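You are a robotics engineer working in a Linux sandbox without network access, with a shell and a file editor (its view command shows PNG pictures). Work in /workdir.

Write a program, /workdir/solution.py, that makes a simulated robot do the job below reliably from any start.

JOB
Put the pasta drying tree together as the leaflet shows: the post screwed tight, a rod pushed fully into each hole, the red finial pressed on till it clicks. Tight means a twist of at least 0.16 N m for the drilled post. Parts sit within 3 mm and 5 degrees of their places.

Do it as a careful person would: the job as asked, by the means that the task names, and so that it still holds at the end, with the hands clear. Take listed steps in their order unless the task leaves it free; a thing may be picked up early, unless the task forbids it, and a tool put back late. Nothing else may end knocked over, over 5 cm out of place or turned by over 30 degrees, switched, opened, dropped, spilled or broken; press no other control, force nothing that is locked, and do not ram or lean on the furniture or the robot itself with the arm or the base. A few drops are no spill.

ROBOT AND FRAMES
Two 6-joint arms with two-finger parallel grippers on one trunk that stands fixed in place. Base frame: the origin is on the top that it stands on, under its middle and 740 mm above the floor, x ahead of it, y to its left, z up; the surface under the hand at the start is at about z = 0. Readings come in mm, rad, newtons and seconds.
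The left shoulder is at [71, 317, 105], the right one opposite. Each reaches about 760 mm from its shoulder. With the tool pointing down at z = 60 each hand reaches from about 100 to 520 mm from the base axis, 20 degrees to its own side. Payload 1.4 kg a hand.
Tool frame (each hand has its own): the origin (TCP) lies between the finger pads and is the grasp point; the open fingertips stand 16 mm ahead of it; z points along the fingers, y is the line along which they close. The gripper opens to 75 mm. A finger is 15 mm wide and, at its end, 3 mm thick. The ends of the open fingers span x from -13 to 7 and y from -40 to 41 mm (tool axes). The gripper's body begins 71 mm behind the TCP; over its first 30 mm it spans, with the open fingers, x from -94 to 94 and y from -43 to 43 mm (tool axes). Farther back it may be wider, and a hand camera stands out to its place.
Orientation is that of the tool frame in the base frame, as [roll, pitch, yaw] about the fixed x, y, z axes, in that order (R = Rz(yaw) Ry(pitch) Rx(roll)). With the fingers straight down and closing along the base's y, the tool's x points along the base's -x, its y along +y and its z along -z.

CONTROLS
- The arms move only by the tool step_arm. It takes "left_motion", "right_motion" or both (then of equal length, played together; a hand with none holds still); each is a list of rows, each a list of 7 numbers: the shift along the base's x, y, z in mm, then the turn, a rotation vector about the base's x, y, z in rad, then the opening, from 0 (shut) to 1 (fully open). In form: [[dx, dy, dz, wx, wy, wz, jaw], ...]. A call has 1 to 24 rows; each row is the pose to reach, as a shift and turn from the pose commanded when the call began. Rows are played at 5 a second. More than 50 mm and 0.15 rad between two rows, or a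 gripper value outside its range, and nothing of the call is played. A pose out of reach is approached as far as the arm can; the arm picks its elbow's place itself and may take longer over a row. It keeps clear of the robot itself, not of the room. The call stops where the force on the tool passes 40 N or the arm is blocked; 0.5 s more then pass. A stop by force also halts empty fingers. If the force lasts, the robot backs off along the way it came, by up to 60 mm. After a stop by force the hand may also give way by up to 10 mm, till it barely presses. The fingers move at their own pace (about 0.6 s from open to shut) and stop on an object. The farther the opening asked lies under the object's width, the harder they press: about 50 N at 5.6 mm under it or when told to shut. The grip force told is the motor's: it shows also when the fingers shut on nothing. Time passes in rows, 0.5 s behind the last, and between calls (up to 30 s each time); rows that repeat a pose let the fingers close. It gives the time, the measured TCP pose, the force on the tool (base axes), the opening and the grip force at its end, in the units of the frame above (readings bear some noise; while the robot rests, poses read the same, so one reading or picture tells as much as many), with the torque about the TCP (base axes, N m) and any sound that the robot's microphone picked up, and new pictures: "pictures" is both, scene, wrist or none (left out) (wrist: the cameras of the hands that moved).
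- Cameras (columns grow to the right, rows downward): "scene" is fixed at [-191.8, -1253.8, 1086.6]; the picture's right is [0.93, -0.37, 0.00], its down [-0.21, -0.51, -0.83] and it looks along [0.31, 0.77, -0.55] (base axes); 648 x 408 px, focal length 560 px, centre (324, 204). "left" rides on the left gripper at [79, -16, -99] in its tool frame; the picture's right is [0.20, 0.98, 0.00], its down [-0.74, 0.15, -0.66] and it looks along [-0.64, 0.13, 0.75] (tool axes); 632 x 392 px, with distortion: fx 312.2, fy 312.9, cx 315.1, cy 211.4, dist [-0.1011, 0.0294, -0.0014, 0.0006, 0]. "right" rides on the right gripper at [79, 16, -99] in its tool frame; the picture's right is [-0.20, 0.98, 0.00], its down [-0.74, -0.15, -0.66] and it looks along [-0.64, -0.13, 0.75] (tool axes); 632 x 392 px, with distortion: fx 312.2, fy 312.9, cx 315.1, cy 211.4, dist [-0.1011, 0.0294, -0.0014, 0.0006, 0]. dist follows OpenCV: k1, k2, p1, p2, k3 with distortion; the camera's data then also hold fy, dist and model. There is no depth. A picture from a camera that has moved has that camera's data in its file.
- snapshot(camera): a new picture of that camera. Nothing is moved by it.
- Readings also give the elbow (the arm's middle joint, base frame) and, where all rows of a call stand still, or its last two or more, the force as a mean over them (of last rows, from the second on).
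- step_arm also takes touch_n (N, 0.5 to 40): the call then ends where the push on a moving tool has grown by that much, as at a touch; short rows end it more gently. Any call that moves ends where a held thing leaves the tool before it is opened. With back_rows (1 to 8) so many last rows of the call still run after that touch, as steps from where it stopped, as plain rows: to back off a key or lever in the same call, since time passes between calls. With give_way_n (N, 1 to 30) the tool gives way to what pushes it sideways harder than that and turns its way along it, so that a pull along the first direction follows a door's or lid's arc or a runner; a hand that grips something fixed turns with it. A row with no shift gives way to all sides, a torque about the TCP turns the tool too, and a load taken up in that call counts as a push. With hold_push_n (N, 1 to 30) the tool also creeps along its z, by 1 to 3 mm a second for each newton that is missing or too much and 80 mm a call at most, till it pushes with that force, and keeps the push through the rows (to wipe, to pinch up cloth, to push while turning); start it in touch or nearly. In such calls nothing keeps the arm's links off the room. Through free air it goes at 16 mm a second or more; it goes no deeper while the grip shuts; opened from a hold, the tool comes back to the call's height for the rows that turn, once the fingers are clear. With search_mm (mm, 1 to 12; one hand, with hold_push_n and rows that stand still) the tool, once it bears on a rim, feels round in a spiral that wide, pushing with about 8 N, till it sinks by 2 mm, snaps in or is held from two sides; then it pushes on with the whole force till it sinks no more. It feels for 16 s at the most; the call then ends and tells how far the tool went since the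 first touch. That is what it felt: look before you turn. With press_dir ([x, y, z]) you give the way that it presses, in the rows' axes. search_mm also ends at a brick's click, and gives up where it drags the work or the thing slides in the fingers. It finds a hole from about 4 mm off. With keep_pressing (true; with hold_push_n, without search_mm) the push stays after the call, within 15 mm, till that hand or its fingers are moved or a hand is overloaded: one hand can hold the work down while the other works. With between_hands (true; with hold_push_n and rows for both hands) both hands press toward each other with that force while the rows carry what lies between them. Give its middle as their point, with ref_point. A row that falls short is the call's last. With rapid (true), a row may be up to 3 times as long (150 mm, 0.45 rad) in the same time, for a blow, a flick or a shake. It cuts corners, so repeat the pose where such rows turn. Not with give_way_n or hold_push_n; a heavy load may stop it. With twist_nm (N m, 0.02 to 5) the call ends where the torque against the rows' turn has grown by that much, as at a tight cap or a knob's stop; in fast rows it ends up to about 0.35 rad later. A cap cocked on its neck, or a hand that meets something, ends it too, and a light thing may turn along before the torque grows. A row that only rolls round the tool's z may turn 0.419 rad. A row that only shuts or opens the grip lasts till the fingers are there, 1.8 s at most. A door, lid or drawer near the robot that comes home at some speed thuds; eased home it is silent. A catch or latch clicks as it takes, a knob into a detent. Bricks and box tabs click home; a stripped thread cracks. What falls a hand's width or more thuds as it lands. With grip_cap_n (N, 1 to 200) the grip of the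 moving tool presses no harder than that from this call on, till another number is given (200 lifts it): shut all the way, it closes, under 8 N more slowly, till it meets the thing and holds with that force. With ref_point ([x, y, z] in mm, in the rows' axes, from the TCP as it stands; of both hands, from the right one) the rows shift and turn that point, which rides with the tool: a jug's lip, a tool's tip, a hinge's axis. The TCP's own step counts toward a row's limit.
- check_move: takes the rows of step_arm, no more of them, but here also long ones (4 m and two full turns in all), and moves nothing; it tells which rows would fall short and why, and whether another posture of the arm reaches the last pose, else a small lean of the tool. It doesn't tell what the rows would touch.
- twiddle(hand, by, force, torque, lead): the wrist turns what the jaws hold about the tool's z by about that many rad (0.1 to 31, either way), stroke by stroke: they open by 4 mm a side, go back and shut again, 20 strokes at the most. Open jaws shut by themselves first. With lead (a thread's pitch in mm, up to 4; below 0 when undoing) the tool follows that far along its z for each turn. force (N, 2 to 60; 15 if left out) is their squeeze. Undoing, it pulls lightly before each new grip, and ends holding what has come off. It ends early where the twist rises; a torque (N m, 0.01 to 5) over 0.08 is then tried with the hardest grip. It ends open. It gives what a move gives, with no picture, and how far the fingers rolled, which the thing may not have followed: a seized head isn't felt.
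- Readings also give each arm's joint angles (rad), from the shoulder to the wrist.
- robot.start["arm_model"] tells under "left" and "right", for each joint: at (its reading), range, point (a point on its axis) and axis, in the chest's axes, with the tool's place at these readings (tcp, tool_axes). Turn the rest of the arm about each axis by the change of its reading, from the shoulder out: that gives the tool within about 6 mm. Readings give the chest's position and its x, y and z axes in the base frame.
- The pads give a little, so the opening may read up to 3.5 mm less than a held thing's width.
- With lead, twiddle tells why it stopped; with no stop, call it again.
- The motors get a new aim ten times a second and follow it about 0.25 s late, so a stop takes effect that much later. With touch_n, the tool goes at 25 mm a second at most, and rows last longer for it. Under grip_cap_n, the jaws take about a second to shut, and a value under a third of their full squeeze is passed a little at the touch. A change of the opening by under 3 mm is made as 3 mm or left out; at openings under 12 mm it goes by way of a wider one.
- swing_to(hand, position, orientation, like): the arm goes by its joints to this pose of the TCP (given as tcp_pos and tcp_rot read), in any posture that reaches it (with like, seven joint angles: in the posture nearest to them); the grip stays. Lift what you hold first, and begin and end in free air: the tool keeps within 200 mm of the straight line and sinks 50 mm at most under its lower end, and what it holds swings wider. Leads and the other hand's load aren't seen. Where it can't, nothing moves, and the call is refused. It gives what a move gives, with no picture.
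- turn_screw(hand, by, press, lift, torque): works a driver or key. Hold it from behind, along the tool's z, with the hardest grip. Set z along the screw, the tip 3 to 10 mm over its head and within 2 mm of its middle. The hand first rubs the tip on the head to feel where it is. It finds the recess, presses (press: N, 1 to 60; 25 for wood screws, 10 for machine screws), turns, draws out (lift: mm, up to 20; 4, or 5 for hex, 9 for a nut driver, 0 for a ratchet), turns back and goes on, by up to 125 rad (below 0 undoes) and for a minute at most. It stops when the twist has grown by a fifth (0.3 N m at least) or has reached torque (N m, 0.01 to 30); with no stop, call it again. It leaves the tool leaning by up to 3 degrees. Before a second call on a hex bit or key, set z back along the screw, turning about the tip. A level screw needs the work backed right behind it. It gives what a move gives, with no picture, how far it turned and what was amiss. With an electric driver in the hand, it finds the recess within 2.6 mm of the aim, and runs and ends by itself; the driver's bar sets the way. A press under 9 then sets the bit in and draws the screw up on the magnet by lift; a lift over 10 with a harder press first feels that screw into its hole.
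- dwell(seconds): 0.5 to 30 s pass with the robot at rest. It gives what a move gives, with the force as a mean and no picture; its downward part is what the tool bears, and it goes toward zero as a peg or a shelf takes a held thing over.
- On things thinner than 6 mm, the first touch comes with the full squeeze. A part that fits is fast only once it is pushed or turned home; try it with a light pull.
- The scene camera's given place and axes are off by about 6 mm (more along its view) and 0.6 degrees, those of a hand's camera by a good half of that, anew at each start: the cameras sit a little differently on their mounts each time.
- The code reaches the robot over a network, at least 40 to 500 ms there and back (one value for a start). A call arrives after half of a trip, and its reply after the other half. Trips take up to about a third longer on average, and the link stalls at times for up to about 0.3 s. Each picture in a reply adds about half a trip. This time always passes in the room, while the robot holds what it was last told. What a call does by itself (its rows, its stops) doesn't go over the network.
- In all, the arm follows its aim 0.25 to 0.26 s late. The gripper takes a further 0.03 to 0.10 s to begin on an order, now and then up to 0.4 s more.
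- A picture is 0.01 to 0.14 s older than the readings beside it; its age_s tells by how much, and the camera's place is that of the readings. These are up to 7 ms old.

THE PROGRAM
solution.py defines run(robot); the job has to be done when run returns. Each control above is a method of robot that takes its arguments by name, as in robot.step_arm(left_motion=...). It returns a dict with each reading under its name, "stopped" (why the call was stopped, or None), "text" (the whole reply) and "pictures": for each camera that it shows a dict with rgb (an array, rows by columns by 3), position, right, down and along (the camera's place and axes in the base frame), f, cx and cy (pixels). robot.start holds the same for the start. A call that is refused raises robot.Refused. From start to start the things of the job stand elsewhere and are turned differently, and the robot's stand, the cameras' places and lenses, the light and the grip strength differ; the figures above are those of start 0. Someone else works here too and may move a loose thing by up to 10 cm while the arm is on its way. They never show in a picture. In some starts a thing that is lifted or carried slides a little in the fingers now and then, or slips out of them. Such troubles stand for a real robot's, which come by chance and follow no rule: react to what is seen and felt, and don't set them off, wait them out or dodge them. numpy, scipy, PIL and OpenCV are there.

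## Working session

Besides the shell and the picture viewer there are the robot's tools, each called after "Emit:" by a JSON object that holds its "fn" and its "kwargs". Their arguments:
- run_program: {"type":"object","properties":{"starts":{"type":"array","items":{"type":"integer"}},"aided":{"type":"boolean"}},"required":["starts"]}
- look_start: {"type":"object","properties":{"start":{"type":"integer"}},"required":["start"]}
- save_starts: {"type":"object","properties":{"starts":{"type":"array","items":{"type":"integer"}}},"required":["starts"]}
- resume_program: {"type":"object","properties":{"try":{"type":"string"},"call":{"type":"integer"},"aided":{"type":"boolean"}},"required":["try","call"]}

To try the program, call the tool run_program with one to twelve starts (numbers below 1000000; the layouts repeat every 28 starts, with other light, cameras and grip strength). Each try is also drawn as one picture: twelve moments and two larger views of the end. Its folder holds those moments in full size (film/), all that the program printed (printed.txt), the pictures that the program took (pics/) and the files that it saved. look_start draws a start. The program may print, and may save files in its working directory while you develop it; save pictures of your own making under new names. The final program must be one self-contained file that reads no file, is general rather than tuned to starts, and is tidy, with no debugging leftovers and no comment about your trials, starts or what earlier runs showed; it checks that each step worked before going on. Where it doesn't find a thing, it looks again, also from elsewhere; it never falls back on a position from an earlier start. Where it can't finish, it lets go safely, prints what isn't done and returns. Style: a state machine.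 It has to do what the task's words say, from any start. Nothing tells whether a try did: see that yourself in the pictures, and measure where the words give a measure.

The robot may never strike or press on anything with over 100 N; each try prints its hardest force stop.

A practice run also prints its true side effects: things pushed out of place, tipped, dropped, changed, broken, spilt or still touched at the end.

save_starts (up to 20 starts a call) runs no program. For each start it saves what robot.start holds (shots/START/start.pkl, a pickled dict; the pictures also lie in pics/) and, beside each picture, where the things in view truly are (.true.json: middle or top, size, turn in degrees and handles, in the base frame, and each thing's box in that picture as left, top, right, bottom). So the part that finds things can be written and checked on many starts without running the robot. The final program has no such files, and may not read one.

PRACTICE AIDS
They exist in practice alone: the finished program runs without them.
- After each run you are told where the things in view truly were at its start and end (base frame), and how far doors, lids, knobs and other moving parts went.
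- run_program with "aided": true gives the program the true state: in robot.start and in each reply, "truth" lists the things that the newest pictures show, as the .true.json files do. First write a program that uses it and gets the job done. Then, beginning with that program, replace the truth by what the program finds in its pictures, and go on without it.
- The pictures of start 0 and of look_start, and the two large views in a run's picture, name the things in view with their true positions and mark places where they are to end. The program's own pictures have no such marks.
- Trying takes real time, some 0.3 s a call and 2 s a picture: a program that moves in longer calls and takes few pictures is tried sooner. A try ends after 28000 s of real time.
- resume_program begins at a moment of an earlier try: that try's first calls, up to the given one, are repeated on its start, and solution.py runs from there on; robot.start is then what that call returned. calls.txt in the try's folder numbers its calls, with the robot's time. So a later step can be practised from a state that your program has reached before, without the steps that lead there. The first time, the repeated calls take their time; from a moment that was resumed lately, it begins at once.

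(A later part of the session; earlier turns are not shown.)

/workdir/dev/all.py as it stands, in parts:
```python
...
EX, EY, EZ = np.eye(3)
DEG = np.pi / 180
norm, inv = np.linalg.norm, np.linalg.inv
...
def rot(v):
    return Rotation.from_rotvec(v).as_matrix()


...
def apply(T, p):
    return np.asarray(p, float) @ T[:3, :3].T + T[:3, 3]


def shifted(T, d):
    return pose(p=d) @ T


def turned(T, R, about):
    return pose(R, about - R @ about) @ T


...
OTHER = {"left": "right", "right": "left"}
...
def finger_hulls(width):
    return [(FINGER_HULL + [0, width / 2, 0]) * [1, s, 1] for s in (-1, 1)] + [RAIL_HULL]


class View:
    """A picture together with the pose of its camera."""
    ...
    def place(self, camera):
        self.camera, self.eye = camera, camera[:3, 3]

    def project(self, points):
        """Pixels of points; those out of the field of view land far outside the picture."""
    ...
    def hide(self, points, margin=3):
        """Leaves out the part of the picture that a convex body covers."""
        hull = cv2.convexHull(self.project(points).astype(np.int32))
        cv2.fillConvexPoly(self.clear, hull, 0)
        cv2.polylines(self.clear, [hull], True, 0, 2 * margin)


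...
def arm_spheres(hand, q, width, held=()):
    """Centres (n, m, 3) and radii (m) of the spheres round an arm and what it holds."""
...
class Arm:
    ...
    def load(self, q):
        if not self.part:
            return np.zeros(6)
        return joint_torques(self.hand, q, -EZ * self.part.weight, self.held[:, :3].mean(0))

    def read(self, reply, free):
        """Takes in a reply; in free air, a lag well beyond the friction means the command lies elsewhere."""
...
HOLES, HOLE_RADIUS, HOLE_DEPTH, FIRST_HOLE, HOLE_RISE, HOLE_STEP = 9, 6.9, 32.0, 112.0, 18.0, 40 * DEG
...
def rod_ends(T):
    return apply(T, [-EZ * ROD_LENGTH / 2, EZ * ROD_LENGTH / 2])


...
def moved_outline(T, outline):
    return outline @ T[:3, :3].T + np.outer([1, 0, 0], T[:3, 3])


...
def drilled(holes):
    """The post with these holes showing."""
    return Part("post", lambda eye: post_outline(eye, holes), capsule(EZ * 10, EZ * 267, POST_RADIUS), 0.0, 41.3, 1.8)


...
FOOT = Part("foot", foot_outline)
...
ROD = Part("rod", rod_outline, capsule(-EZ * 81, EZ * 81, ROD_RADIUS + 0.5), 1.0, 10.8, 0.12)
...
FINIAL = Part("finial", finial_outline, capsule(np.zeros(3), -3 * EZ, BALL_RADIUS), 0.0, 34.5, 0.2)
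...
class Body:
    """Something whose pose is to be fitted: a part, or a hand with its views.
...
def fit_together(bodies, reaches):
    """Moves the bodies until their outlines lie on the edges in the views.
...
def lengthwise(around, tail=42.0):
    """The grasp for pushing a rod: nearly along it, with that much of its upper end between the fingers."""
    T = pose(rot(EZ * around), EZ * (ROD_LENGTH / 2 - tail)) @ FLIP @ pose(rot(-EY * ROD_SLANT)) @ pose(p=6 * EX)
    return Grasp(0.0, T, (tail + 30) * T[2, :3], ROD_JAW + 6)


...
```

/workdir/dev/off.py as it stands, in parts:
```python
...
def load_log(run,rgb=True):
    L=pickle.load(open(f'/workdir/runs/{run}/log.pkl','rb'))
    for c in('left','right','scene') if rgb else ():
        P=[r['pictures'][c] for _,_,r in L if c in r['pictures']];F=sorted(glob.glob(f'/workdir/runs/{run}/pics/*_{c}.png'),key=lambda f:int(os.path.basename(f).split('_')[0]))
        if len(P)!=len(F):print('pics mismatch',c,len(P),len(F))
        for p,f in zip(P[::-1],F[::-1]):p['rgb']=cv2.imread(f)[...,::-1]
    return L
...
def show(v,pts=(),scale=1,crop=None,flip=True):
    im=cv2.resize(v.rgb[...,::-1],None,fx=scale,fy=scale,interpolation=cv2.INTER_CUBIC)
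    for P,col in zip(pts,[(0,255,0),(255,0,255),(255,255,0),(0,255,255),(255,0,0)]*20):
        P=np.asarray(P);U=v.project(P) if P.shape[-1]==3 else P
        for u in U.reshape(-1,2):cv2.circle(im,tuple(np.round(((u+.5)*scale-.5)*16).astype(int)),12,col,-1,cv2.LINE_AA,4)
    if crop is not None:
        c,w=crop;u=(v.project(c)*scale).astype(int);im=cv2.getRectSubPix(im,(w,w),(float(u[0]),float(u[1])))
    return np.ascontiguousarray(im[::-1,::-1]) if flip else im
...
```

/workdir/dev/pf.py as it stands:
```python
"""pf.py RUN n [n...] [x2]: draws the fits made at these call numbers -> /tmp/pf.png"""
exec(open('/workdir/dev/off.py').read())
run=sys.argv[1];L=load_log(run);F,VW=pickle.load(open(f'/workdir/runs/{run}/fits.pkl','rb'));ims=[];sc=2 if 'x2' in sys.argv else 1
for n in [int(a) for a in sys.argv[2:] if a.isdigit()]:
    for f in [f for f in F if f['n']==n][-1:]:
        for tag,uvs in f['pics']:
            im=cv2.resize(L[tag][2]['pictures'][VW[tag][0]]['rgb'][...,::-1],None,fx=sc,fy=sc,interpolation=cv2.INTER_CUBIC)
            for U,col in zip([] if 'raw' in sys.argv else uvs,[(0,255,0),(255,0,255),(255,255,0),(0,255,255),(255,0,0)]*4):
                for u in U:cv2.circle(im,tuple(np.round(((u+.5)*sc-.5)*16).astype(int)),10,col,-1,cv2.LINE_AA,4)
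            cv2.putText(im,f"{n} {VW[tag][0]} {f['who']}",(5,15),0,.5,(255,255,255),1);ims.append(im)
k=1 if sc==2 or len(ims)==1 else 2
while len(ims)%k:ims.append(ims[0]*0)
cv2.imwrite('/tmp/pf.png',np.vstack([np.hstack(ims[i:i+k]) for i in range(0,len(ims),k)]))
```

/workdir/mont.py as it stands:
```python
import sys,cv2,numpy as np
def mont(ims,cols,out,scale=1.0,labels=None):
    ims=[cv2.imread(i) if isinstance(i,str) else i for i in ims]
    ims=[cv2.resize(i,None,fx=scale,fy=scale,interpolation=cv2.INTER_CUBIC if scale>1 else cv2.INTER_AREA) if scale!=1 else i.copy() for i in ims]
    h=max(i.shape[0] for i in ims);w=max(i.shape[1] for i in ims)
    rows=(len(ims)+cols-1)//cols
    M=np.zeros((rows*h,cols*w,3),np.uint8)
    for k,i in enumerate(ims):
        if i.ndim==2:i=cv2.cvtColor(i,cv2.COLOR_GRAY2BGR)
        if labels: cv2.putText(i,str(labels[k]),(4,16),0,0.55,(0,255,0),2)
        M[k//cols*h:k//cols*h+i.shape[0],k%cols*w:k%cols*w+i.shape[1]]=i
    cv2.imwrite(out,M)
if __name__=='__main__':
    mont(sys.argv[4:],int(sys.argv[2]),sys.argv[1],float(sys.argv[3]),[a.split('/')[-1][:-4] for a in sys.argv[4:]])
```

View /tmp/pf.png

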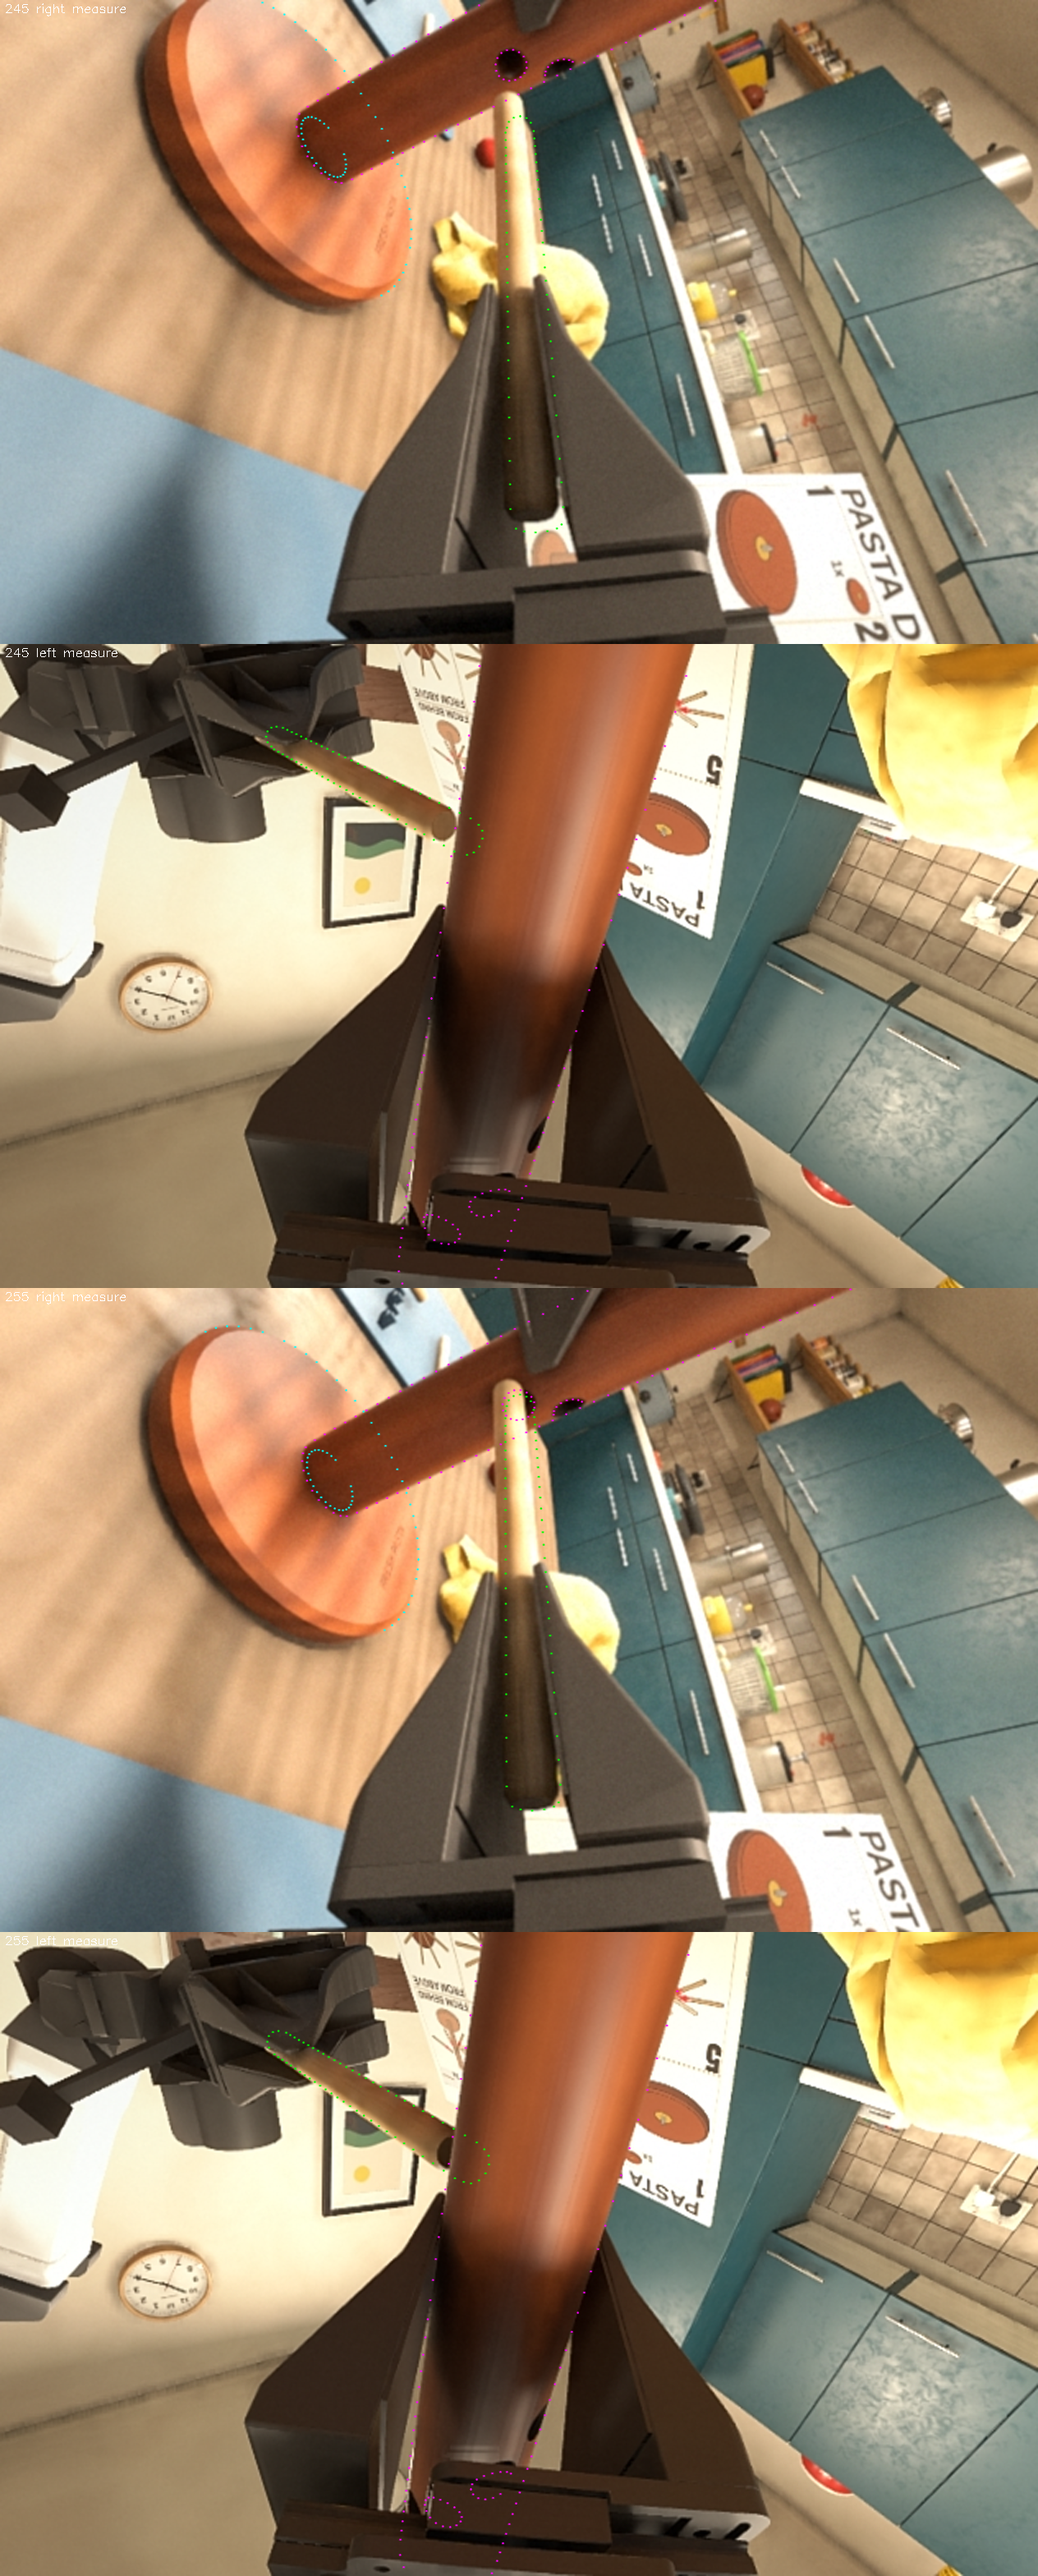

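```bash
cd /workdir && sed -n 1,330p src/e_vision.py
```

```text
# ----------------------------------------------------------------- the parts
# Each part has its own axes, with z along it. The origin is the middle of the foot's top face,
# the post's threaded end, the middle of a rod and the middle of the finial's ball.

FOOT_RADIUS, FOOT_HEIGHT, FOOT_BEVEL, WASHER_RADIUS, STUD_LENGTH, THREAD_LENGTH = 85.0, 24.0, 5.0, 17.0, 16.0, 5.0
POST_RADIUS, POST_LENGTH, POST_BEVEL, PEG_LENGTH = 21.0, 275.0, 2.0, 12.0
HOLES, HOLE_RADIUS, HOLE_DEPTH, FIRST_HOLE, HOLE_RISE, HOLE_STEP = 9, 6.9, 32.0, 112.0, 18.0, 40 * DEG
ROD_RADIUS, ROD_LENGTH = 6.0, 170.0
BALL_RADIUS, BALL_TOP, COLLAR_RADIUS, COLLAR_END, BORE_RADIUS = 17.8, 16.5, 12.0, 18.5, 7.0


def hole_mouth(k):
    return POST_RADIUS * level(k * HOLE_STEP) + EZ * (FIRST_HOLE + k * HOLE_RISE)


def hole_axis(k):
    return level(k * HOLE_STEP)


def hole_frame(k):
    """Axes at a hole's mouth: x across, y up the post and z out of the hole."""
    return pose(np.column_stack([np.cross(EZ, hole_axis(k)), EZ, hole_axis(k)]), hole_mouth(k))


def seated_rod(k, proud=0.0):
    return hole_frame(k) @ pose(p=EZ * (ROD_LENGTH / 2 - HOLE_DEPTH + proud))


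def rod_ends(T):
    return apply(T, [-EZ * ROD_LENGTH / 2, EZ * ROD_LENGTH / 2])


# An outline is an array (n, 3, 3) of points, each with its tangent and its direction out of the material.

def ring(count):
    a = (np.arange(count) + 0.5) * 2 * np.pi / count
    return np.c_[np.cos(a), np.sin(a), np.zeros(count)]


def side_outline(eye, radius, z0, z1, count):
    swing = np.arccos(min(1.0, radius / max(norm(eye[:2]), 1e-6)))
    sides = [level(heading(eye) + s * swing) for s in (-1, 1)]
    return np.array([[radius * out + z * EZ, EZ, out] for out in sides for z in np.linspace(z0, z1, count)])


def rim_outline(eye, radius, z, up, count):
    out = ring(count)
    points = radius * out + z * EZ
    on_edge = (((eye - points) * out).sum(1) > 0) != ((eye[2] - z) * up > 0)
    return np.stack([points, np.cross(EZ, out), out + up * EZ], 1)[on_edge]


def bevel_outline(eye, radius, z, bevel, count):
    out = ring(count)
    upper, lower = (radius - bevel) * out + z * EZ, radius * out + (z - bevel) * EZ
    slope_seen = ((eye - lower) * (out + EZ)).sum(1) > 0
    edges = [(upper, slope_seen != (eye[2] > z)), (lower, slope_seen != (((eye - lower) * out).sum(1) > 0))]
    return np.vstack([np.stack([points, np.cross(EZ, out), out + EZ], 1)[on_edge] for points, on_edge in edges])


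def moved_outline(T, outline):
    return outline @ T[:3, :3].T + np.outer([1, 0, 0], T[:3, 3])


def rod_outline(eye):
    half = ROD_LENGTH / 2
    return np.vstack([side_outline(eye, ROD_RADIUS, 4 - half, half - 4, 28)] +
                     [rim_outline(eye, ROD_RADIUS - 0.6, s * (half - 0.3), s, 12) for s in (-1, 1)])


def foot_outline(eye):
    out = ring(32)
    washer = np.stack([WASHER_RADIUS * out, np.cross(EZ, out), -out], 1)[out @ unit(eye * [1, 1, 0]) > -0.9]
    return np.vstack([washer, bevel_outline(eye, FOOT_RADIUS, 0, FOOT_BEVEL, 60)])


def hole_outline(eye, k):
    out = level(k * HOLE_STEP)
    across, circle = np.cross(EZ, out), ring(16)
    aside = HOLE_RADIUS * circle[:, :1]
    radial = np.sqrt(POST_RADIUS ** 2 - aside ** 2)
    points = radial * out + aside * across + (hole_mouth(k)[2] + HOLE_RADIUS * circle[:, 1:2]) * EZ
    facing = (unit(eye - points) * points * [1, 1, 0]).sum(1) > 0.4 * POST_RADIUS
    return np.stack([points, np.roll(points, 1, 0) - np.roll(points, -1, 0), hole_mouth(k) - points], 1)[facing]


def post_outline(eye, holes):
    return np.vstack([side_outline(eye, POST_RADIUS, 5, POST_LENGTH - 5, 40), rim_outline(eye, POST_RADIUS - 0.4, 0.4, -1, 24),
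                      bevel_outline(eye, POST_RADIUS, POST_LENGTH, POST_BEVEL, 24)] + [hole_outline(eye, k) for k in holes])


class Part:
    """A kind of part: its outline, a capsule that fills it, and how it feels in the hand."""

    def __init__(self, name, outline, solid=None, bright=0.0, width=0.0, weight=0.0):
        self.name, self.outline, self.solid, self.bright = name, outline, solid, bright
        self.width, self.weight = width, weight

    def capsules(self, T):
        return [] if self.solid is None else [moved_capsule(T, self.solid)]

    def centred(self, grip):
        """Its pose in tool axes once the pads have shut on it, turned about itself to share the tool's y."""
        z = unit(grip[:3, 2] * [1, self is FINIAL, 1])
        y = unit(across(EY, z))
        return pose(np.column_stack([np.cross(y, z), y, z]), grip[:3, 3] * [1, 0, 1])


def drilled(holes):
    """The post with these holes showing."""
    return Part("post", lambda eye: post_outline(eye, holes), capsule(EZ * 10, EZ * 267, POST_RADIUS), 0.0, 41.3, 1.8)


def ball_outline(eye):
    distance = max(norm(eye), BALL_RADIUS + 1)
    out = ring(36) @ frame_along(eye).T
    points = BALL_RADIUS * (out * np.sqrt(1 - (BALL_RADIUS / distance) ** 2) + unit(eye) * BALL_RADIUS / distance)
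    return np.stack([points, np.cross(eye, out), out], 1)


def beside_ball(eye, points):
    """How far outside the ball's outline points appear."""
    return norm(np.cross(unit(points - eye), eye), axis=-1) - BALL_RADIUS


def finial_outline(eye):
    ball, out = ball_outline(eye), ring(24)
    collar = rim_outline(eye, COLLAR_RADIUS, -COLLAR_END, -1, 48)
    bore = np.stack([BORE_RADIUS * out - COLLAR_END * EZ, np.cross(EZ, out), -out], 1)
    return np.vstack([ball[abs(ball[:, 0, 2] - 3) < 12], collar[beside_ball(eye, collar[:, 0]) > 0.4],
                      bore[unit(eye - bore[:, 0])[:, 2] < -0.3]])


FOOT = Part("foot", foot_outline)
POST, BARE_POST = drilled(()), drilled(range(HOLES))
POST_SIDES = Part("post", lambda eye: side_outline(eye, POST_RADIUS, 20, POST_LENGTH - 20, 40), POST.solid)
ROD = Part("rod", rod_outline, capsule(-EZ * 81, EZ * 81, ROD_RADIUS + 0.5), 1.0, 10.8, 0.12)
ROD_SIDES = Part("rod", lambda eye: side_outline(eye, ROD_RADIUS, -60, 60, 16), ROD.solid, 1.0)
BALL = Part("finial", ball_outline)
FINIAL = Part("finial", finial_outline, capsule(np.zeros(3), -3 * EZ, BALL_RADIUS), 0.0, 34.5, 0.2)


# ---------------------------------------------------- fitting parts to edges

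def tint(colour):
    """Log ratios of green to red and blue to green, which shading changes little."""
    return np.diff(np.log(colour + 8), axis=-1)


def common_shift(score, steps, normal, span):
    """The offsets that one shift of the whole outline gives, where the most edges lie under it."""
    wide = ndimage.uniform_filter1d(ndimage.maximum_filter1d(np.minimum(score, 0.3), 3 + 2 * int(span / 8), 1), 3, 1)
    axis = np.arange(-np.floor(span), span + 0.01)
    shifts = np.stack(np.meshgrid(axis, axis), -1).reshape(-1, 2)
    shifts = shifts[norm(shifts, axis=1) <= span]
    offsets = shifts @ normal.T
    index = np.clip(np.round(2 * (offsets - steps[0])).astype(int), 0, len(steps) - 1)
    total = wide[np.arange(len(normal)), index].sum(1) * (1 - 0.15 * (shifts ** 2).sum(1) / span ** 2)
    return offsets[total.argmax()]


def edge_offsets(view, outline, reach, bright, screens):
    """Looks across an outline for the true edge.

    Returns the points seen, their normals in the picture, the offsets in pixels and how distinct each edge is."""
    points = outline[:, 0]
    uv = view.project(points)
    normal = unit(view.project(points + 0.1 * unit(outline[:, 1])) - uv)[:, ::-1] * [1, -1]
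    normal *= np.sign(((view.project(points + 0.1 * unit(outline[:, 2])) - uv) * normal).sum(1))[:, None]
    seen = view.sees(uv) & view.sees(uv + 3 * normal) & view.sees(uv - 3 * normal) & ~hidden(view.eye, points, screens)
    points, uv, normal = points[seen], uv[seen], normal[seen]
    if len(points) < 6:
        return points[:0], normal[:0], np.zeros(0), np.zeros(0)
    scale = view.f[0] / np.maximum((points - view.eye) @ view.camera[:3, 2], 30)
    span = np.clip(reach * scale, 1.5, 36)[:, None]
    steps = np.arange(-np.ceil(span.max()) - 3, np.ceil(span.max()) + 3.1, 0.5)
    line = uv[:, None] + steps[:, None] * normal[:, None]
    profile = sum(view.sample(line + s * (normal[:, None, ::-1] * [1, -1])) for s in (-1, 0, 1)) / 3
    inside = np.median(tint(view.sample(uv - normal * np.maximum(2.5, 4 * scale)[:, None])), 0)
    alike = np.exp(-((tint(profile) - inside) ** 2).sum(-1) / (2 * (0.1 + 0.2 * abs(inside[0])) ** 2))
    light = np.log(profile[..., :2].sum(-1) + 30)
    inner, outer = slice(0, -10), slice(10, None)
    jump = norm(profile[:, 3:-7] - profile[:, 7:-3], axis=-1) / np.sqrt(profile.mean((1, 2))[:, None] + 20) / 10
    fitting = 0.1 + 0.1 * alike[:, inner] + np.maximum(alike[:, inner] - alike[:, outer], 0)
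    fitting += bright * np.clip(light[:, inner] - light[:, outer], 0, 0.5) * (0.5 + 0.5 * alike[:, inner])
    steps, row = steps[5:-5], np.arange(len(points))
    sharp = np.maximum(jump - 0.7 * ndimage.median_filter(jump, (1, 21), mode="nearest"), 0) if len(steps) > 21 else jump
    score = np.sqrt(sharp) * fitting * view.sees(line[:, outer]) * view.sees(line[:, inner])
    centre = 0.0
    if np.median(span) > 5:
        centre, span = common_shift(score, steps, normal, np.median(span))[:, None], 1.5 + span / 4
    score = score * np.exp(-0.5 * ((steps - centre) / span) ** 2) * (abs(steps - centre) <= span)
    best = score.argmax(1)
    distinct = np.clip(score[row, best] / 0.15, 0, 1)
    near = np.clip(best[:, None] + np.arange(-2, 3), 1, len(steps) - 2)
    best = near[row, jump[row[:, None], near].argmax(1)]
    a, b, c = (jump[row, best + i] for i in (-1, 0, 1))
    return points, normal, steps[best] + 0.5 * np.clip((c - a) / np.maximum(2 * (2 * b - a - c), 1e-6), -1, 1), distinct


class Body:
    """Something whose pose is to be fitted: a part, or a hand with its views.

    spread is how far off T may be, or how far it may have slipped on its carrier: shifts and turns about
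    a point, in its own axes. After the fit, share and count tell how many of its edge points agree."""

    def __init__(self, part, T, spread, about=(0, 0, 0), views=(), carrier=None):
        self.part, self.T, self.about = part, T, np.asarray(about, float)
        self.spread = np.maximum(np.broadcast_to(spread, 6), 1e-5)
        self.views = [copy.copy(view) for view in views]
        self.moved_by = [self] + (carrier.moved_by if carrier else [])
        self.share, self.count, self.cov = 0.0, 0, None

    def plain(self, share=0.6, count=20):
        return self.share > share and self.count >= count

    def motion(self, points):
        """How points that ride on it move with each of its six freedoms: an array (n, 6, 3)."""
        axes = np.broadcast_to(self.T[:3, :3].T, (len(points), 3, 3))
        return np.concatenate([axes, np.cross(axes, (points - apply(self.T, self.about))[:, None])], 1)


def relative_motion(bodies, part, base, points):
    return np.concatenate([((b in part.moved_by) - (b in base.moved_by)) * b.motion(points) for b in bodies], 1)


def edge_equations(bodies, reach):
    """For each edge point: offset, weight, scale, noise, body, outline and how the offset follows each freedom."""
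    found = []
    for (i, body), base in itertools.product(enumerate(bodies), bodies):
        for view in base.views if body.part else ():
            screens = view.screens + [c for b in bodies if b.part and b is not body for c in b.part.capsules(b.T)]
            outline = moved_outline(body.T, body.part.outline(apply(inv(body.T), view.eye)))
            points, normal, offset, distinct = edge_offsets(view, outline, reach, body.part.bright, screens)
            if len(points):
                slope = ((view.project(points[:, None] + 0.05 * np.eye(3)) - view.project(points)[:, None]) *
                         normal[:, None]).sum(-1) / 0.05
                rows = np.einsum("nij,nj->ni", relative_motion(bodies, body, base, points), slope)
                scale = norm(slope, axis=1)
                found.append(np.c_[offset, distinct, scale, np.hypot(0.6, view.doubt * scale),
                                   np.tile([i, len(found)], (len(rows), 1)), rows])
    return found


def fit_together(bodies, reaches):
    """Moves the bodies until their outlines lie on the edges in the views.

    Blur and shading swell or shrink an outline a little, so each has that freedom too."""
    spread = np.concatenate([b.spread for b in bodies])
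    x = np.zeros(len(spread))
    for reach in reaches:
        found = edge_equations(bodies, reach)
        if not found:
            break
        table, swell = np.vstack(found), np.zeros(len(found))
        offset, weight, scale, noise, owner, outline = table[:, :6].T
        J = np.c_[table[:, 6:], outline[:, None] == np.arange(len(found))]
        prior, dx = np.diag(np.r_[spread, swell + 0.6] ** -2), np.zeros(J.shape[1])
        for wide in (reach, reach / 2, reach / 4, reach / 8, 0, 0):
            miss = (offset - J @ dx) / np.hypot(noise, wide * scale)
            w = weight / noise ** 2 / (1 + (miss / 1.5) ** 2) ** 2 / 4
            cov = inv(J.T @ (w[:, None] * J) + prior)
            dx = cov @ (J.T @ (w * offset) - prior @ np.r_[x, swell])
        x += dx[:len(x)]
        moves = {b: b.T @ shifted(turned(np.eye(4), rot(d[3:]), b.about), d[:3]) @ inv(b.T)
                 for b, d in zip(bodies, dx[:len(x)].reshape(-1, 6))}
        for i, body in enumerate(bodies):
            agree = ((abs(miss) < 2) & (weight > 0.3))[owner == i]
            body.count, body.share = int(agree.sum()), agree.sum() / max(len(agree), 1)
            body.cov = cov[6 * i:6 * i + 6, 6 * i:6 * i + 6]
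            for mover in body.moved_by:
                body.T = moves[mover] @ body.T
                for view in body.views:
                    view.place(moves[mover] @ view.camera)


def trusted(*views):
    return Body(None, np.eye(4), 0, views=views)


def loose(view):
    """A view as a body, free to move as far as two readings of an arm's pose can disagree."""
    body = Body(None, view.camera, [2.5, 2.5, 2.5, 0.01, 0.01, 0.01], views=[view])
    body.views[0].doubt = 0.15
    return body


def fit(views, part, T, spread, reaches=(6, 4, 2, 1.5), about=(0, 0, 0)):
    body = Body(part, T, spread, about)
    fit_together([body, trusted(*views)], reaches)
    return body


# ------------------------------------------------- finding parts on the table

def ramp(x, a, b):
    return np.clip((x - a) / (b - a), 0, 1)


def stained(colour):
    """How much a colour looks like the orange wood of the foot and the post."""
    t = tint(colour)
    return ramp(t[..., 0], -0.33, -0.45) * ramp(t[..., 1] - 0.15 * t[..., 0], 0.0, -0.08)


def red(colour):
    t = tint(colour)
    return ramp(t[..., 0], -0.45, -0.7) * ramp(t[..., 1] - 0.7 * t[..., 0], 0.14, 0.26)


def vote(views, points, measure, least=1.0):
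    """The mean of a measure of colour over the views that see each point."""
    total, count = np.zeros(points.shape[:-1]), np.zeros(points.shape[:-1])
    for view in views:
        uv = view.project(points)
        seen = view.sees(uv)
        total += seen * measure(view.sample(uv))
        count += seen
    return total / np.maximum(count, least)


def table_grid(step, z, middle=(420, 0), half=(400, 860)):
    x, y = np.meshgrid(*(m + np.arange(-h, h + 0.1, step) for m, h in zip(middle, half)), indexing="ij")
    return np.stack([x, y, np.full(x.shape, float(z))], -1)


def disc(radius):
    a = np.arange(-int(radius), int(radius) + 1)
```

```bash
cd /workdir && cat dev/off.py; grep -n "^def \|^class " src/e_vision.py | sed -n '18,60p'; sed -n '/^class View/,/^def /p' src/b_model.py; sed -n '/^def rod_contrast/,/^def /p' src/e_vision.py
```

```text
import sys,glob,pickle,time,os
sys.path.insert(0,'/workdir')
exec(compile(''.join(open(f).read() for f in sorted(glob.glob('/workdir/src/[a-z]_*.py'))),'/workdir/dev/all.py','exec'))
open('/workdir/dev/all.py','w').write(''.join(open(f).read() for f in sorted(glob.glob('/workdir/src/[a-z]_*.py'))))
from mont import mont
np.set_printoptions(precision=1,suppress=True,linewidth=170)
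def load_log(run,rgb=True):
    L=pickle.load(open(f'/workdir/runs/{run}/log.pkl','rb'))
    for c in('left','right','scene') if rgb else ():
        P=[r['pictures'][c] for _,_,r in L if c in r['pictures']];F=sorted(glob.glob(f'/workdir/runs/{run}/pics/*_{c}.png'),key=lambda f:int(os.path.basename(f).split('_')[0]))
        if len(P)!=len(F):print('pics mismatch',c,len(P),len(F))
        for p,f in zip(P[::-1],F[::-1]):p['rgb']=cv2.imread(f)[...,::-1]
    return L
class Replay:
    Refused=RuntimeError
    def __init__(s,L):s.L=L;s.i=0;s.start=L[0][2]
    def __getattr__(s,k):
        def f(**a):
            s.i+=1;assert s.L[s.i][0]==k,(s.i,k,s.L[s.i][0]);return s.L[s.i][2]
        return f
def truth(L,upto=None):
    T={}
    for _,_,r in L[:upto]:
        for t in r.get('truth',[]):T[(t['name'],tuple(t.get('centre',[0])))]=t
    return list(T.values())
def show(v,pts=(),scale=1,crop=None,flip=True):
    im=cv2.resize(v.rgb[...,::-1],None,fx=scale,fy=scale,interpolation=cv2.INTER_CUBIC)
    for P,col in zip(pts,[(0,255,0),(255,0,255),(255,255,0),(0,255,255),(255,0,0)]*20):
        P=np.asarray(P);U=v.project(P) if P.shape[-1]==3 else P
        for u in U.reshape(-1,2):cv2.circle(im,tuple(np.round(((u+.5)*scale-.5)*16).astype(int)),12,col,-1,cv2.LINE_AA,4)
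    if crop is not None:
        c,w=crop;u=(v.project(c)*scale).astype(int);im=cv2.getRectSubPix(im,(w,w),(float(u[0]),float(u[1])))
    return np.ascontiguousarray(im[::-1,::-1]) if flip else im
def surveyed(run):
    f=f'/workdir/dev/cache_{run}.pkl';L=load_log(run)
    rig=Rig(Replay(L));shots=survey(rig);views=[s[3] for s in shots]
    if not os.path.exists(f):
        D=calibrate({h:a.model for h,a in rig.arms.items()},shots)[1];pickle.dump(([v.camera for v in views],D),open(f,'wb'))
    C,D=pickle.load(open(f,'rb'))
    for v,c in zip(views,C):v.place(c)
    return L,views,D
def align(A,B):
    A,B=np.array(A),np.array(B);R=Rotation.align_vectors(B-B.mean(0),A-A.mean(0))[0].as_matrix();return pose(R,B.mean(0)-R@A.mean(0))
exec(open('/workdir/dev/rec.py').read())
def kept(run,name):return thaw(open(glob.glob(f'/workdir/runs/{run}/*{name}.frz')[0],'rb').read())
def trace(run,h,a,b,cmd=None):
    L=load_log(run,False);C=pose_read(h,L[0][2]) if cmd is None else cmd
    for i,(n,A,r) in enumerate(L[:b+1]):
        if n!='step_arm':continue
        if h+'_motion' in A:m=np.array(A[h+'_motion'][-1]);C=pose(rot(m[3:6])@C[:3,:3],C[:3,3]+m[:3])
        if i>=a:
            q=joints_read(h,r);tau=jacobian(h,q).T@np.r_[np.array(r[h+'_force'])/1000,r[h+'_ft_torque']]
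            print(i,len(A.get(h+'_motion',[])),'q',(q*1000).round().astype(int),'lag',((ik(h,C)-q)*1000).round().astype(int),'tau/K',(-tau/STIFFNESS*1000).round().astype(int),r[h+'_grip_width'],extra(r))
def refine_dims(sets,outline,names,about=(0,0,0),bright=0.,spread=[2,2,2,.01,.01,.02],rounds=4):
    G=globals();items=[[v,T] for V,T in sets for v in V]
    for it in range(rounds):
        H=np.diag([1/(0.1 if 'STEP' in n or 'TILT' in n else 3.)**2 for n in names]);g=np.zeros(len(names));res=[]
        for v,T0 in items:
            v.doubt=0;f=fit([v],outline,T0,spread,(3,1.5,1),bright,about);T=f.T
            if f.count<20:continue
            P=lambda:moved_outline(T,outline(apply(inv(T),v.eye)));O=P();pts,nrm,off,w=edge_offsets(v,O,1.5,bright);i=cdist(pts,O[:,0]).argmin(1)
            cols=[]
            for n in names:
                G[n]+=1e-5;cols.append(((v.project(P()[i,0])-v.project(pts))*nrm).sum(1)/1e-5);G[n]-=1e-5
            s=((v.project(pts[:,None]+.05*T[:3,:3].T)-v.project(pts)[:,None])*nrm[:,None]).sum(-1)/.05;B=np.c_[s,np.cross(apply(inv(T),pts)-about,s)];A=np.array(cols).T
            w=w/(1+(off/.7)**2)**2/.5**2;Hb=np.linalg.inv(B.T@(w[:,None]*B)+np.diag(np.array(spread)**-2.));C=A.T@(w[:,None]*B)
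            H+=A.T@(w[:,None]*A)-C@Hb@C.T;g+=A.T@(w*off)-C@Hb@(B.T@(w*off))*0;res+=list(abs(off))
        d=np.linalg.solve(H,g)
        for n,x in zip(names,d):G[n]+=0.7*x
    print('res',np.median(res),{n:(round(G[n]/(DEG if 'STEP' in n or 'TILT' in n else 1),2).item(),round(s,3).item()) for n,s in zip(names,np.sqrt(np.diag(np.linalg.inv(H))))})
123:def beside_ball(eye, points):
128:def finial_outline(eye):
147:def tint(colour):
152:def common_shift(score, steps, normal, span):
164:def edge_offsets(view, outline, reach, bright, screens):
203:class Body:
225:def relative_motion(bodies, part, base, points):
229:def edge_equations(bodies, reach):
247:def fit_together(bodies, reaches):
279:def trusted(*views):
283:def loose(view):
290:def fit(views, part, T, spread, reaches=(6, 4, 2, 1.5), about=(0, 0, 0)):
298:def ramp(x, a, b):
302:def stained(colour):
308:def red(colour):
313:def vote(views, points, measure, least=1.0):
324:def table_grid(step, z, middle=(420, 0), half=(400, 860)):
329:def disc(radius):
335:def peaks(score, size, floor, most):
340:def find_foot(views):
349:def foot_grain(view, T, screens):
359:def grain_turn(before, after):
368:def hole_contrast(views, T, turns, holes):
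384:def with_holes(views, T, filled=0, swing=np.pi):
395:def bar(length, width, a):
402:def find_lying_post(views):
420:def paleness(colour):
425:def rod_streaks(view):
446:def rod_contrast(views, points, way):
458:def nearest_views(views, points, most):
464:def rod_from_streak(view, ends, views):
486:def same_rod(A, B):
490:def find_rods(views, most=40):
508:def find_ball(views):
534:def with_collar(views, centre):
556:def upright(views):
class View:
    """A picture together with the pose of its camera."""

    def __init__(self, picture, camera):
        self.rgb = np.ascontiguousarray(picture["rgb"])
        self.colour = self.rgb.astype(np.float32)
        self.dist = np.array(picture.get("dist", np.zeros(5)), float)
        scale = 1.003 if "dist" in picture else 1.0
        self.f = np.array([picture["f"], picture.get("fy", picture["f"])]) * scale
        self.centre = np.array([picture["cx"], picture["cy"]]) - 0.5
        self.clear = np.ones(self.rgb.shape[:2], np.uint8)
        self.screens, self.doubt = [], 0.5
        self.place(camera)

    def place(self, camera):
        self.camera, self.eye = camera, camera[:3, 3]

    def project(self, points):
        """Pixels of points; those out of the field of view land far outside the picture."""
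        p = (np.asarray(points, float) - self.eye) @ self.camera[:3, :3]
        z = np.maximum(p[..., 2], 1.0)
        x, y = p[..., 0] / z, p[..., 1] / z
        r2 = np.minimum(x * x + y * y, 2.5)
        k1, k2, p1, p2 = self.dist[:4]
        radial, near = 1 + k1 * r2 + k2 * r2 * r2, r2 < 2.5
        u = x * radial + near * (2 * p1 * x * y + p2 * (r2 + 2 * x * x))
        v = y * radial + near * (p1 * (r2 + 2 * y * y) + 2 * p2 * x * y)
        return np.clip(np.stack([u, v], -1) * self.f + self.centre, -8000, 8000)

    def flat(self, uv):
        K = np.array([[self.f[0], 0, self.centre[0]], [0, self.f[1], self.centre[1]], [0, 0, 1]])
        uv = np.asarray(uv, float)
        return cv2.undistortPoints(uv.reshape(-1, 1, 2), K, self.dist).reshape(uv.shape)

    def rays(self, uv):
        xy = self.flat(uv)
        return unit(np.concatenate([xy, np.ones_like(xy[..., :1])], -1) @ self.camera[:3, :3].T)

    def on_plane(self, uv, z):
        d = self.rays(uv)
        return self.eye + d * (z - self.eye[2]) / np.minimum(d[..., 2:], -1e-3)

    def sample(self, uv, image=None):
        image = self.colour if image is None else image
        flat = np.asarray(uv, np.float32).reshape(-1, 2)
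        grid = np.zeros((-(-len(flat) // 1000) * 1000 + 1000, 2), np.float32)
        grid[:len(flat)] = flat
        out = cv2.remap(image, grid.reshape(-1, 1000, 2), None, cv2.INTER_LINEAR)
        return out.reshape(len(grid), -1)[:len(flat)].reshape(uv.shape[:-1] + image.shape[2:])

    def sees(self, uv):
        h, w = self.clear.shape
        u, v = np.round(uv[..., 0]).astype(int), np.round(uv[..., 1]).astype(int)
        inside = (u > 0) & (u < w - 1) & (v > 0) & (v < h - 1)
        return inside & (self.clear[v * inside, u * inside] > 0)

    def hide(self, points, margin=3):
        """Leaves out the part of the picture that a convex body covers."""
        hull = cv2.convexHull(self.project(points).astype(np.int32))
        cv2.fillConvexPoly(self.clear, hull, 0)
        cv2.polylines(self.clear, [hull], True, 0, 2 * margin)


def picture_pose(picture):
def rod_contrast(views, points, way):
    """How much paler than both its flanks a rod through these points would be, and the views that tell."""
    total, count = np.zeros(points.shape[:-1]), np.zeros(points.shape[:-1])
    for view in views:
        aside = unit(np.cross(way, view.eye - points))
        uv = view.project(points + np.multiply.outer([-9.5, -2.5, 2.5, 9.5], aside))
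        pale, seen = paleness(view.sample(uv)), view.sees(uv).all(0)
        total += seen * np.clip(pale[1:3].mean(0) - np.maximum(pale[0], pale[3]), -0.1, 0.3)
        count += seen
    return total, count


def nearest_views(views, points, most):
```

```bash
cd /workdir && cat >> dev/off.py <<'E'
class Fits:
    def __init__(s,run):s.L=load_log(run);s.F,s.VW=pickle.load(open(f'/workdir/runs/{run}/fits.pkl','rb'))
    def view(s,tag,camera=None,doubt=.5):
        h,P,w,C,oq,ow=s.VW[tag];v=View(s.L[tag][2]['pictures'][h],C);v.tag=tag
        for hull in finger_hulls(w):v.hide(apply(P,hull),3)
        c,r=arm_spheres(OTHER[h],oq,ow);v.screens=list(np.c_[c[0],c[0],r]);v.doubt=doubt;v.place(C if camera is None else camera);return v
    def bodies(s,f):
        B=[]
        for name,T,sp,ab,vs,mv in f['pre']:
            B.append(Body({'rod':ROD,'foot':FOOT,'finial':FINIAL,'post':drilled(range(f['filled'],HOLES)),None:None}[name],T,sp,ab,[s.view(*v) for v in vs]))
        for b,p in zip(B,f['pre']):b.moved_by=[B[i] for i in p[5]]
        return B
    def true(s,tag,name):return [t for t in s.L[tag][2].get('truth',[]) if name in t['name'] and 'board' not in t['name']]
def draw(B,scale=1,crop=None):
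    return [show(v,[moved_outline(b.T,b.part.outline(apply(inv(b.T),v.eye)))[:,0] for b in B if b.part],scale,crop,False) for c in B for v in c.views]
E
cat > dev/t28.py <<'E'
exec(open('dev/off.py').read())
def desc(G):return np.r_[rod_ends(G)[0],np.arctan2(-G[0,2],-G[2,2])/DEG,G[0,3]-G[2,3]*G[0,2]/G[2,2]]
print('planned',desc(inv(lengthwise(0).T)))
for run in ('029_start3','029_start8','029_start12'):
    S=Fits(run);last=-99
    for f in S.F:
        if f['who']!='measure' or f['pre'][0][0]!='rod':continue
        new=f['n']-last>9;last=f['n']
        if not new:continue
        B0=S.bodies(f);P=S.VW[B0[1].views[0].tag][1];res=[];t=time.time()
        for i in range(40):
            B=S.bodies(f);d=np.random.normal(0,[4,0,4,0,.06,0])*(i>0);B[0].T=B[0].T@shifted(turned(np.eye(4),rot(d[3:]),B[0].about),d[:3])
            fit_together(B,f['reaches']);res.append((int(2*B[0].count-B[0].count/B[0].share),desc(inv(P)@B[0].T)))
        print(run,f['n'],'prior',desc(inv(P)@B0[0].T),'plain',*res[0],'best',*[x for r in sorted(res,key=lambda r:-r[0])[:2] for x in r],round((time.time()-t)/40,2))
E
python3 dev/t28.py
```

```text
planned [ 20.6   0.  125.2  12.   -6. ]
029_start3 245 prior [ 20.8  -0.  124.4  12.1  -5.9] plain 36 [  9.2   2.7 126.4  10.7 -14.8] best 60 [ 11.1   3.  117.7  10.8 -11.3] 59 [ 11.4   3.2 117.1  10.5 -10.3] 0.1
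029_start3 283 prior [ 20.8   0.  124.4  12.1  -5.9] plain 65 [ 20.4   0.6 124.   11.9  -5.7] best 71 [ 20.3   0.6 128.8  11.3  -5.6] 69 [ 20.3   0.5 124.6  12.1  -6.5] 0.1
029_start3 407 prior [ 20.8  -0.  124.4  12.1  -5.9] plain 38 [ 17.2   3.2 122.8  13.8 -13. ] best 74 [ 27.8   0.4 122.4  15.5  -6.1] 73 [ 27.9   0.3 121.9  15.7  -6.4] 0.1
029_start8 251 prior [ 24.1   0.  125.9  12.4  -3.5] plain 52 [ 35.2   4.7 132.6  13.8   2.5] best 79 [ 35.6   5.2 132.3  14.    2.7] 70 [ 32.8   4.5 125.7  15.4  -1.8] 0.1
029_start8 318 prior [ 22.8   0.  124.3  12.1  -3.9] plain 70 [ 23.1  -0.3 123.9  12.6  -4.7] best 76 [ 23.   -0.4 123.6  12.7  -5. ] 74 [ 22.4  -0.4 128.4  11.6  -3.9] 0.12
029_start12 270 prior [ 20.3   0.  127.   11.8  -6.3] plain 67 [ 20.1   0.6 127.1  11.9  -6.7] best 73 [ 20.3   0.7 126.7  11.4  -5.4] 73 [ 18.3   0.3 133.4  10.9  -7.4] 0.1
029_start12 330 prior [ 18.4   0.  124.   12.   -8. ] plain 53 [ 18.1   0.4 125.8  12.5  -9.7] best 55 [ 18.2   0.4 125.7  12.2  -8.9] 54 [ 18.2   0.4 125.6  12.3  -9.2] 0.12
```

```bash
cd /workdir && cat > dev/t29.py <<'E'
exec(open('dev/off.py').read())
rows=[]
for run,n in (('029_start3',245),('029_start3',407),('029_start8',251),('029_start12',330)):
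    S=Fits(run);f=[f for f in S.F if f['n']==n][-1];B=S.bodies(f)
    tip=rod_ends(B[0].T)[0]
    a=draw(B,2,(apply(B[0].T,EZ*25),600))[0][:,150:450];b=draw(B,1,(tip,300))[1]
    fit_together(B,f['reaches']);c=draw(B,1,(tip,300))[1]
    rows.append(np.vstack([a,b]))
cv2.imwrite('/tmp/pf.png',np.hstack(rows))
E
python3 dev/t29.py
```

```text
(no output)
```

View /tmp/pf.png

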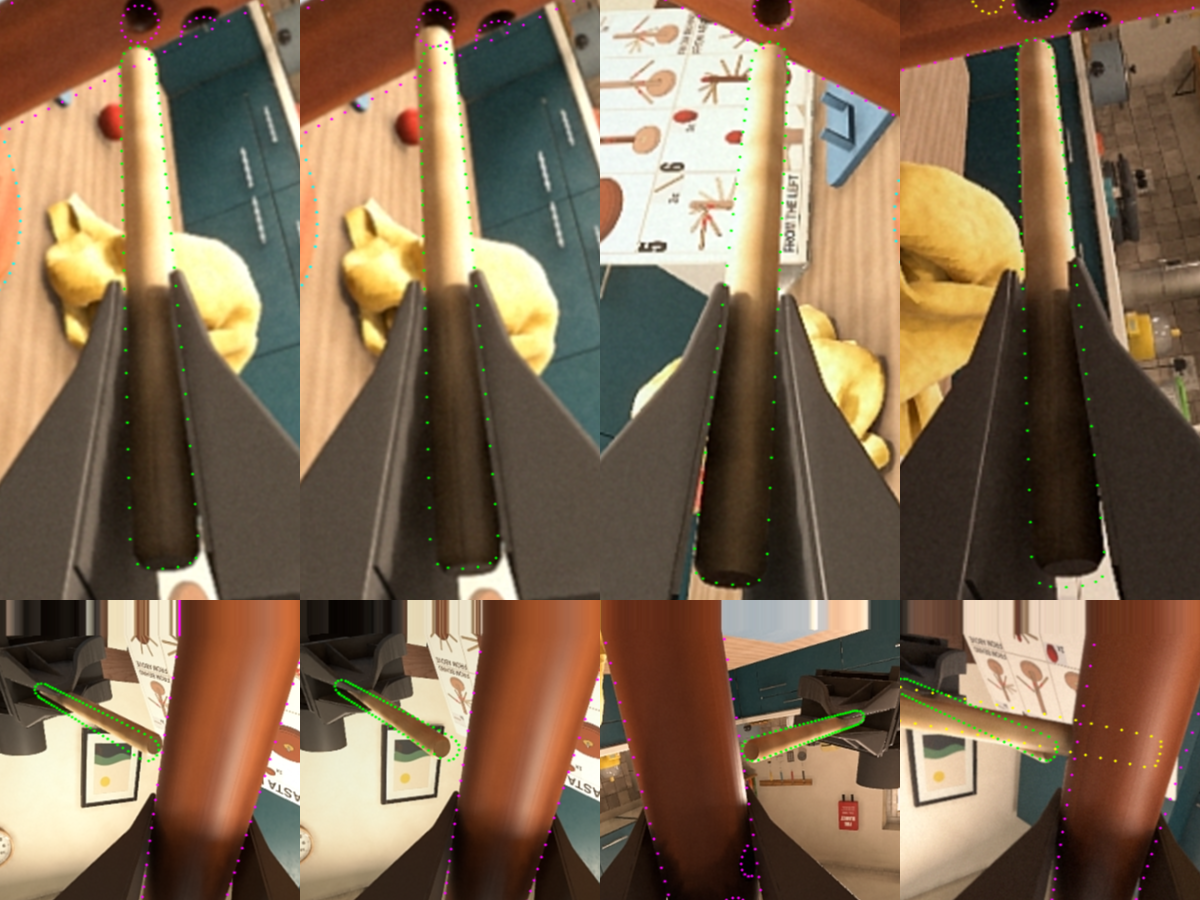

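```bash
cd /workdir && python3 dev/pf.py 029_start8 278 342 && cp /tmp/pf.png /tmp/a.png && python3 dev/pf.py 029_start12 295 357 374 384 && python3 - <<'E'
import cv2,numpy as np
cv2.imwrite('/tmp/pf.png',np.vstack([cv2.imread('/tmp/a.png'),cv2.imread('/tmp/pf.png')]))
exec(open('/workdir/dev/off.py').read())
for run,n in (('029_start3',245),('029_start8',251)):
    S=Fits(run);f=[f for f in S.F if f['n']==n][-1];B=S.bodies(f);v=B[1].views[0];u=v.project(apply(B[0].T,-EZ*50)).astype(int)
    print(v.rgb[u[1],u[0]-12:u[0]+13:2].T)
E
```

```text
[[239 226 172 152 160 208 240 255 255 254 254 255 240]
 [ 76  93  99  99 111 156 190 229 252 254 253 239 197]
 [ 53  61  61  59  65  97 123 167 198 212 225 209 153]]
[[245 245 243 246 244 244 239 213 170 166 168 227 245]
 [253 252 252 252 244 228 203 168 124 118 122 206 248]
 [242 247 242 227 200 173 145 111  75  74  78 178 230]]
```

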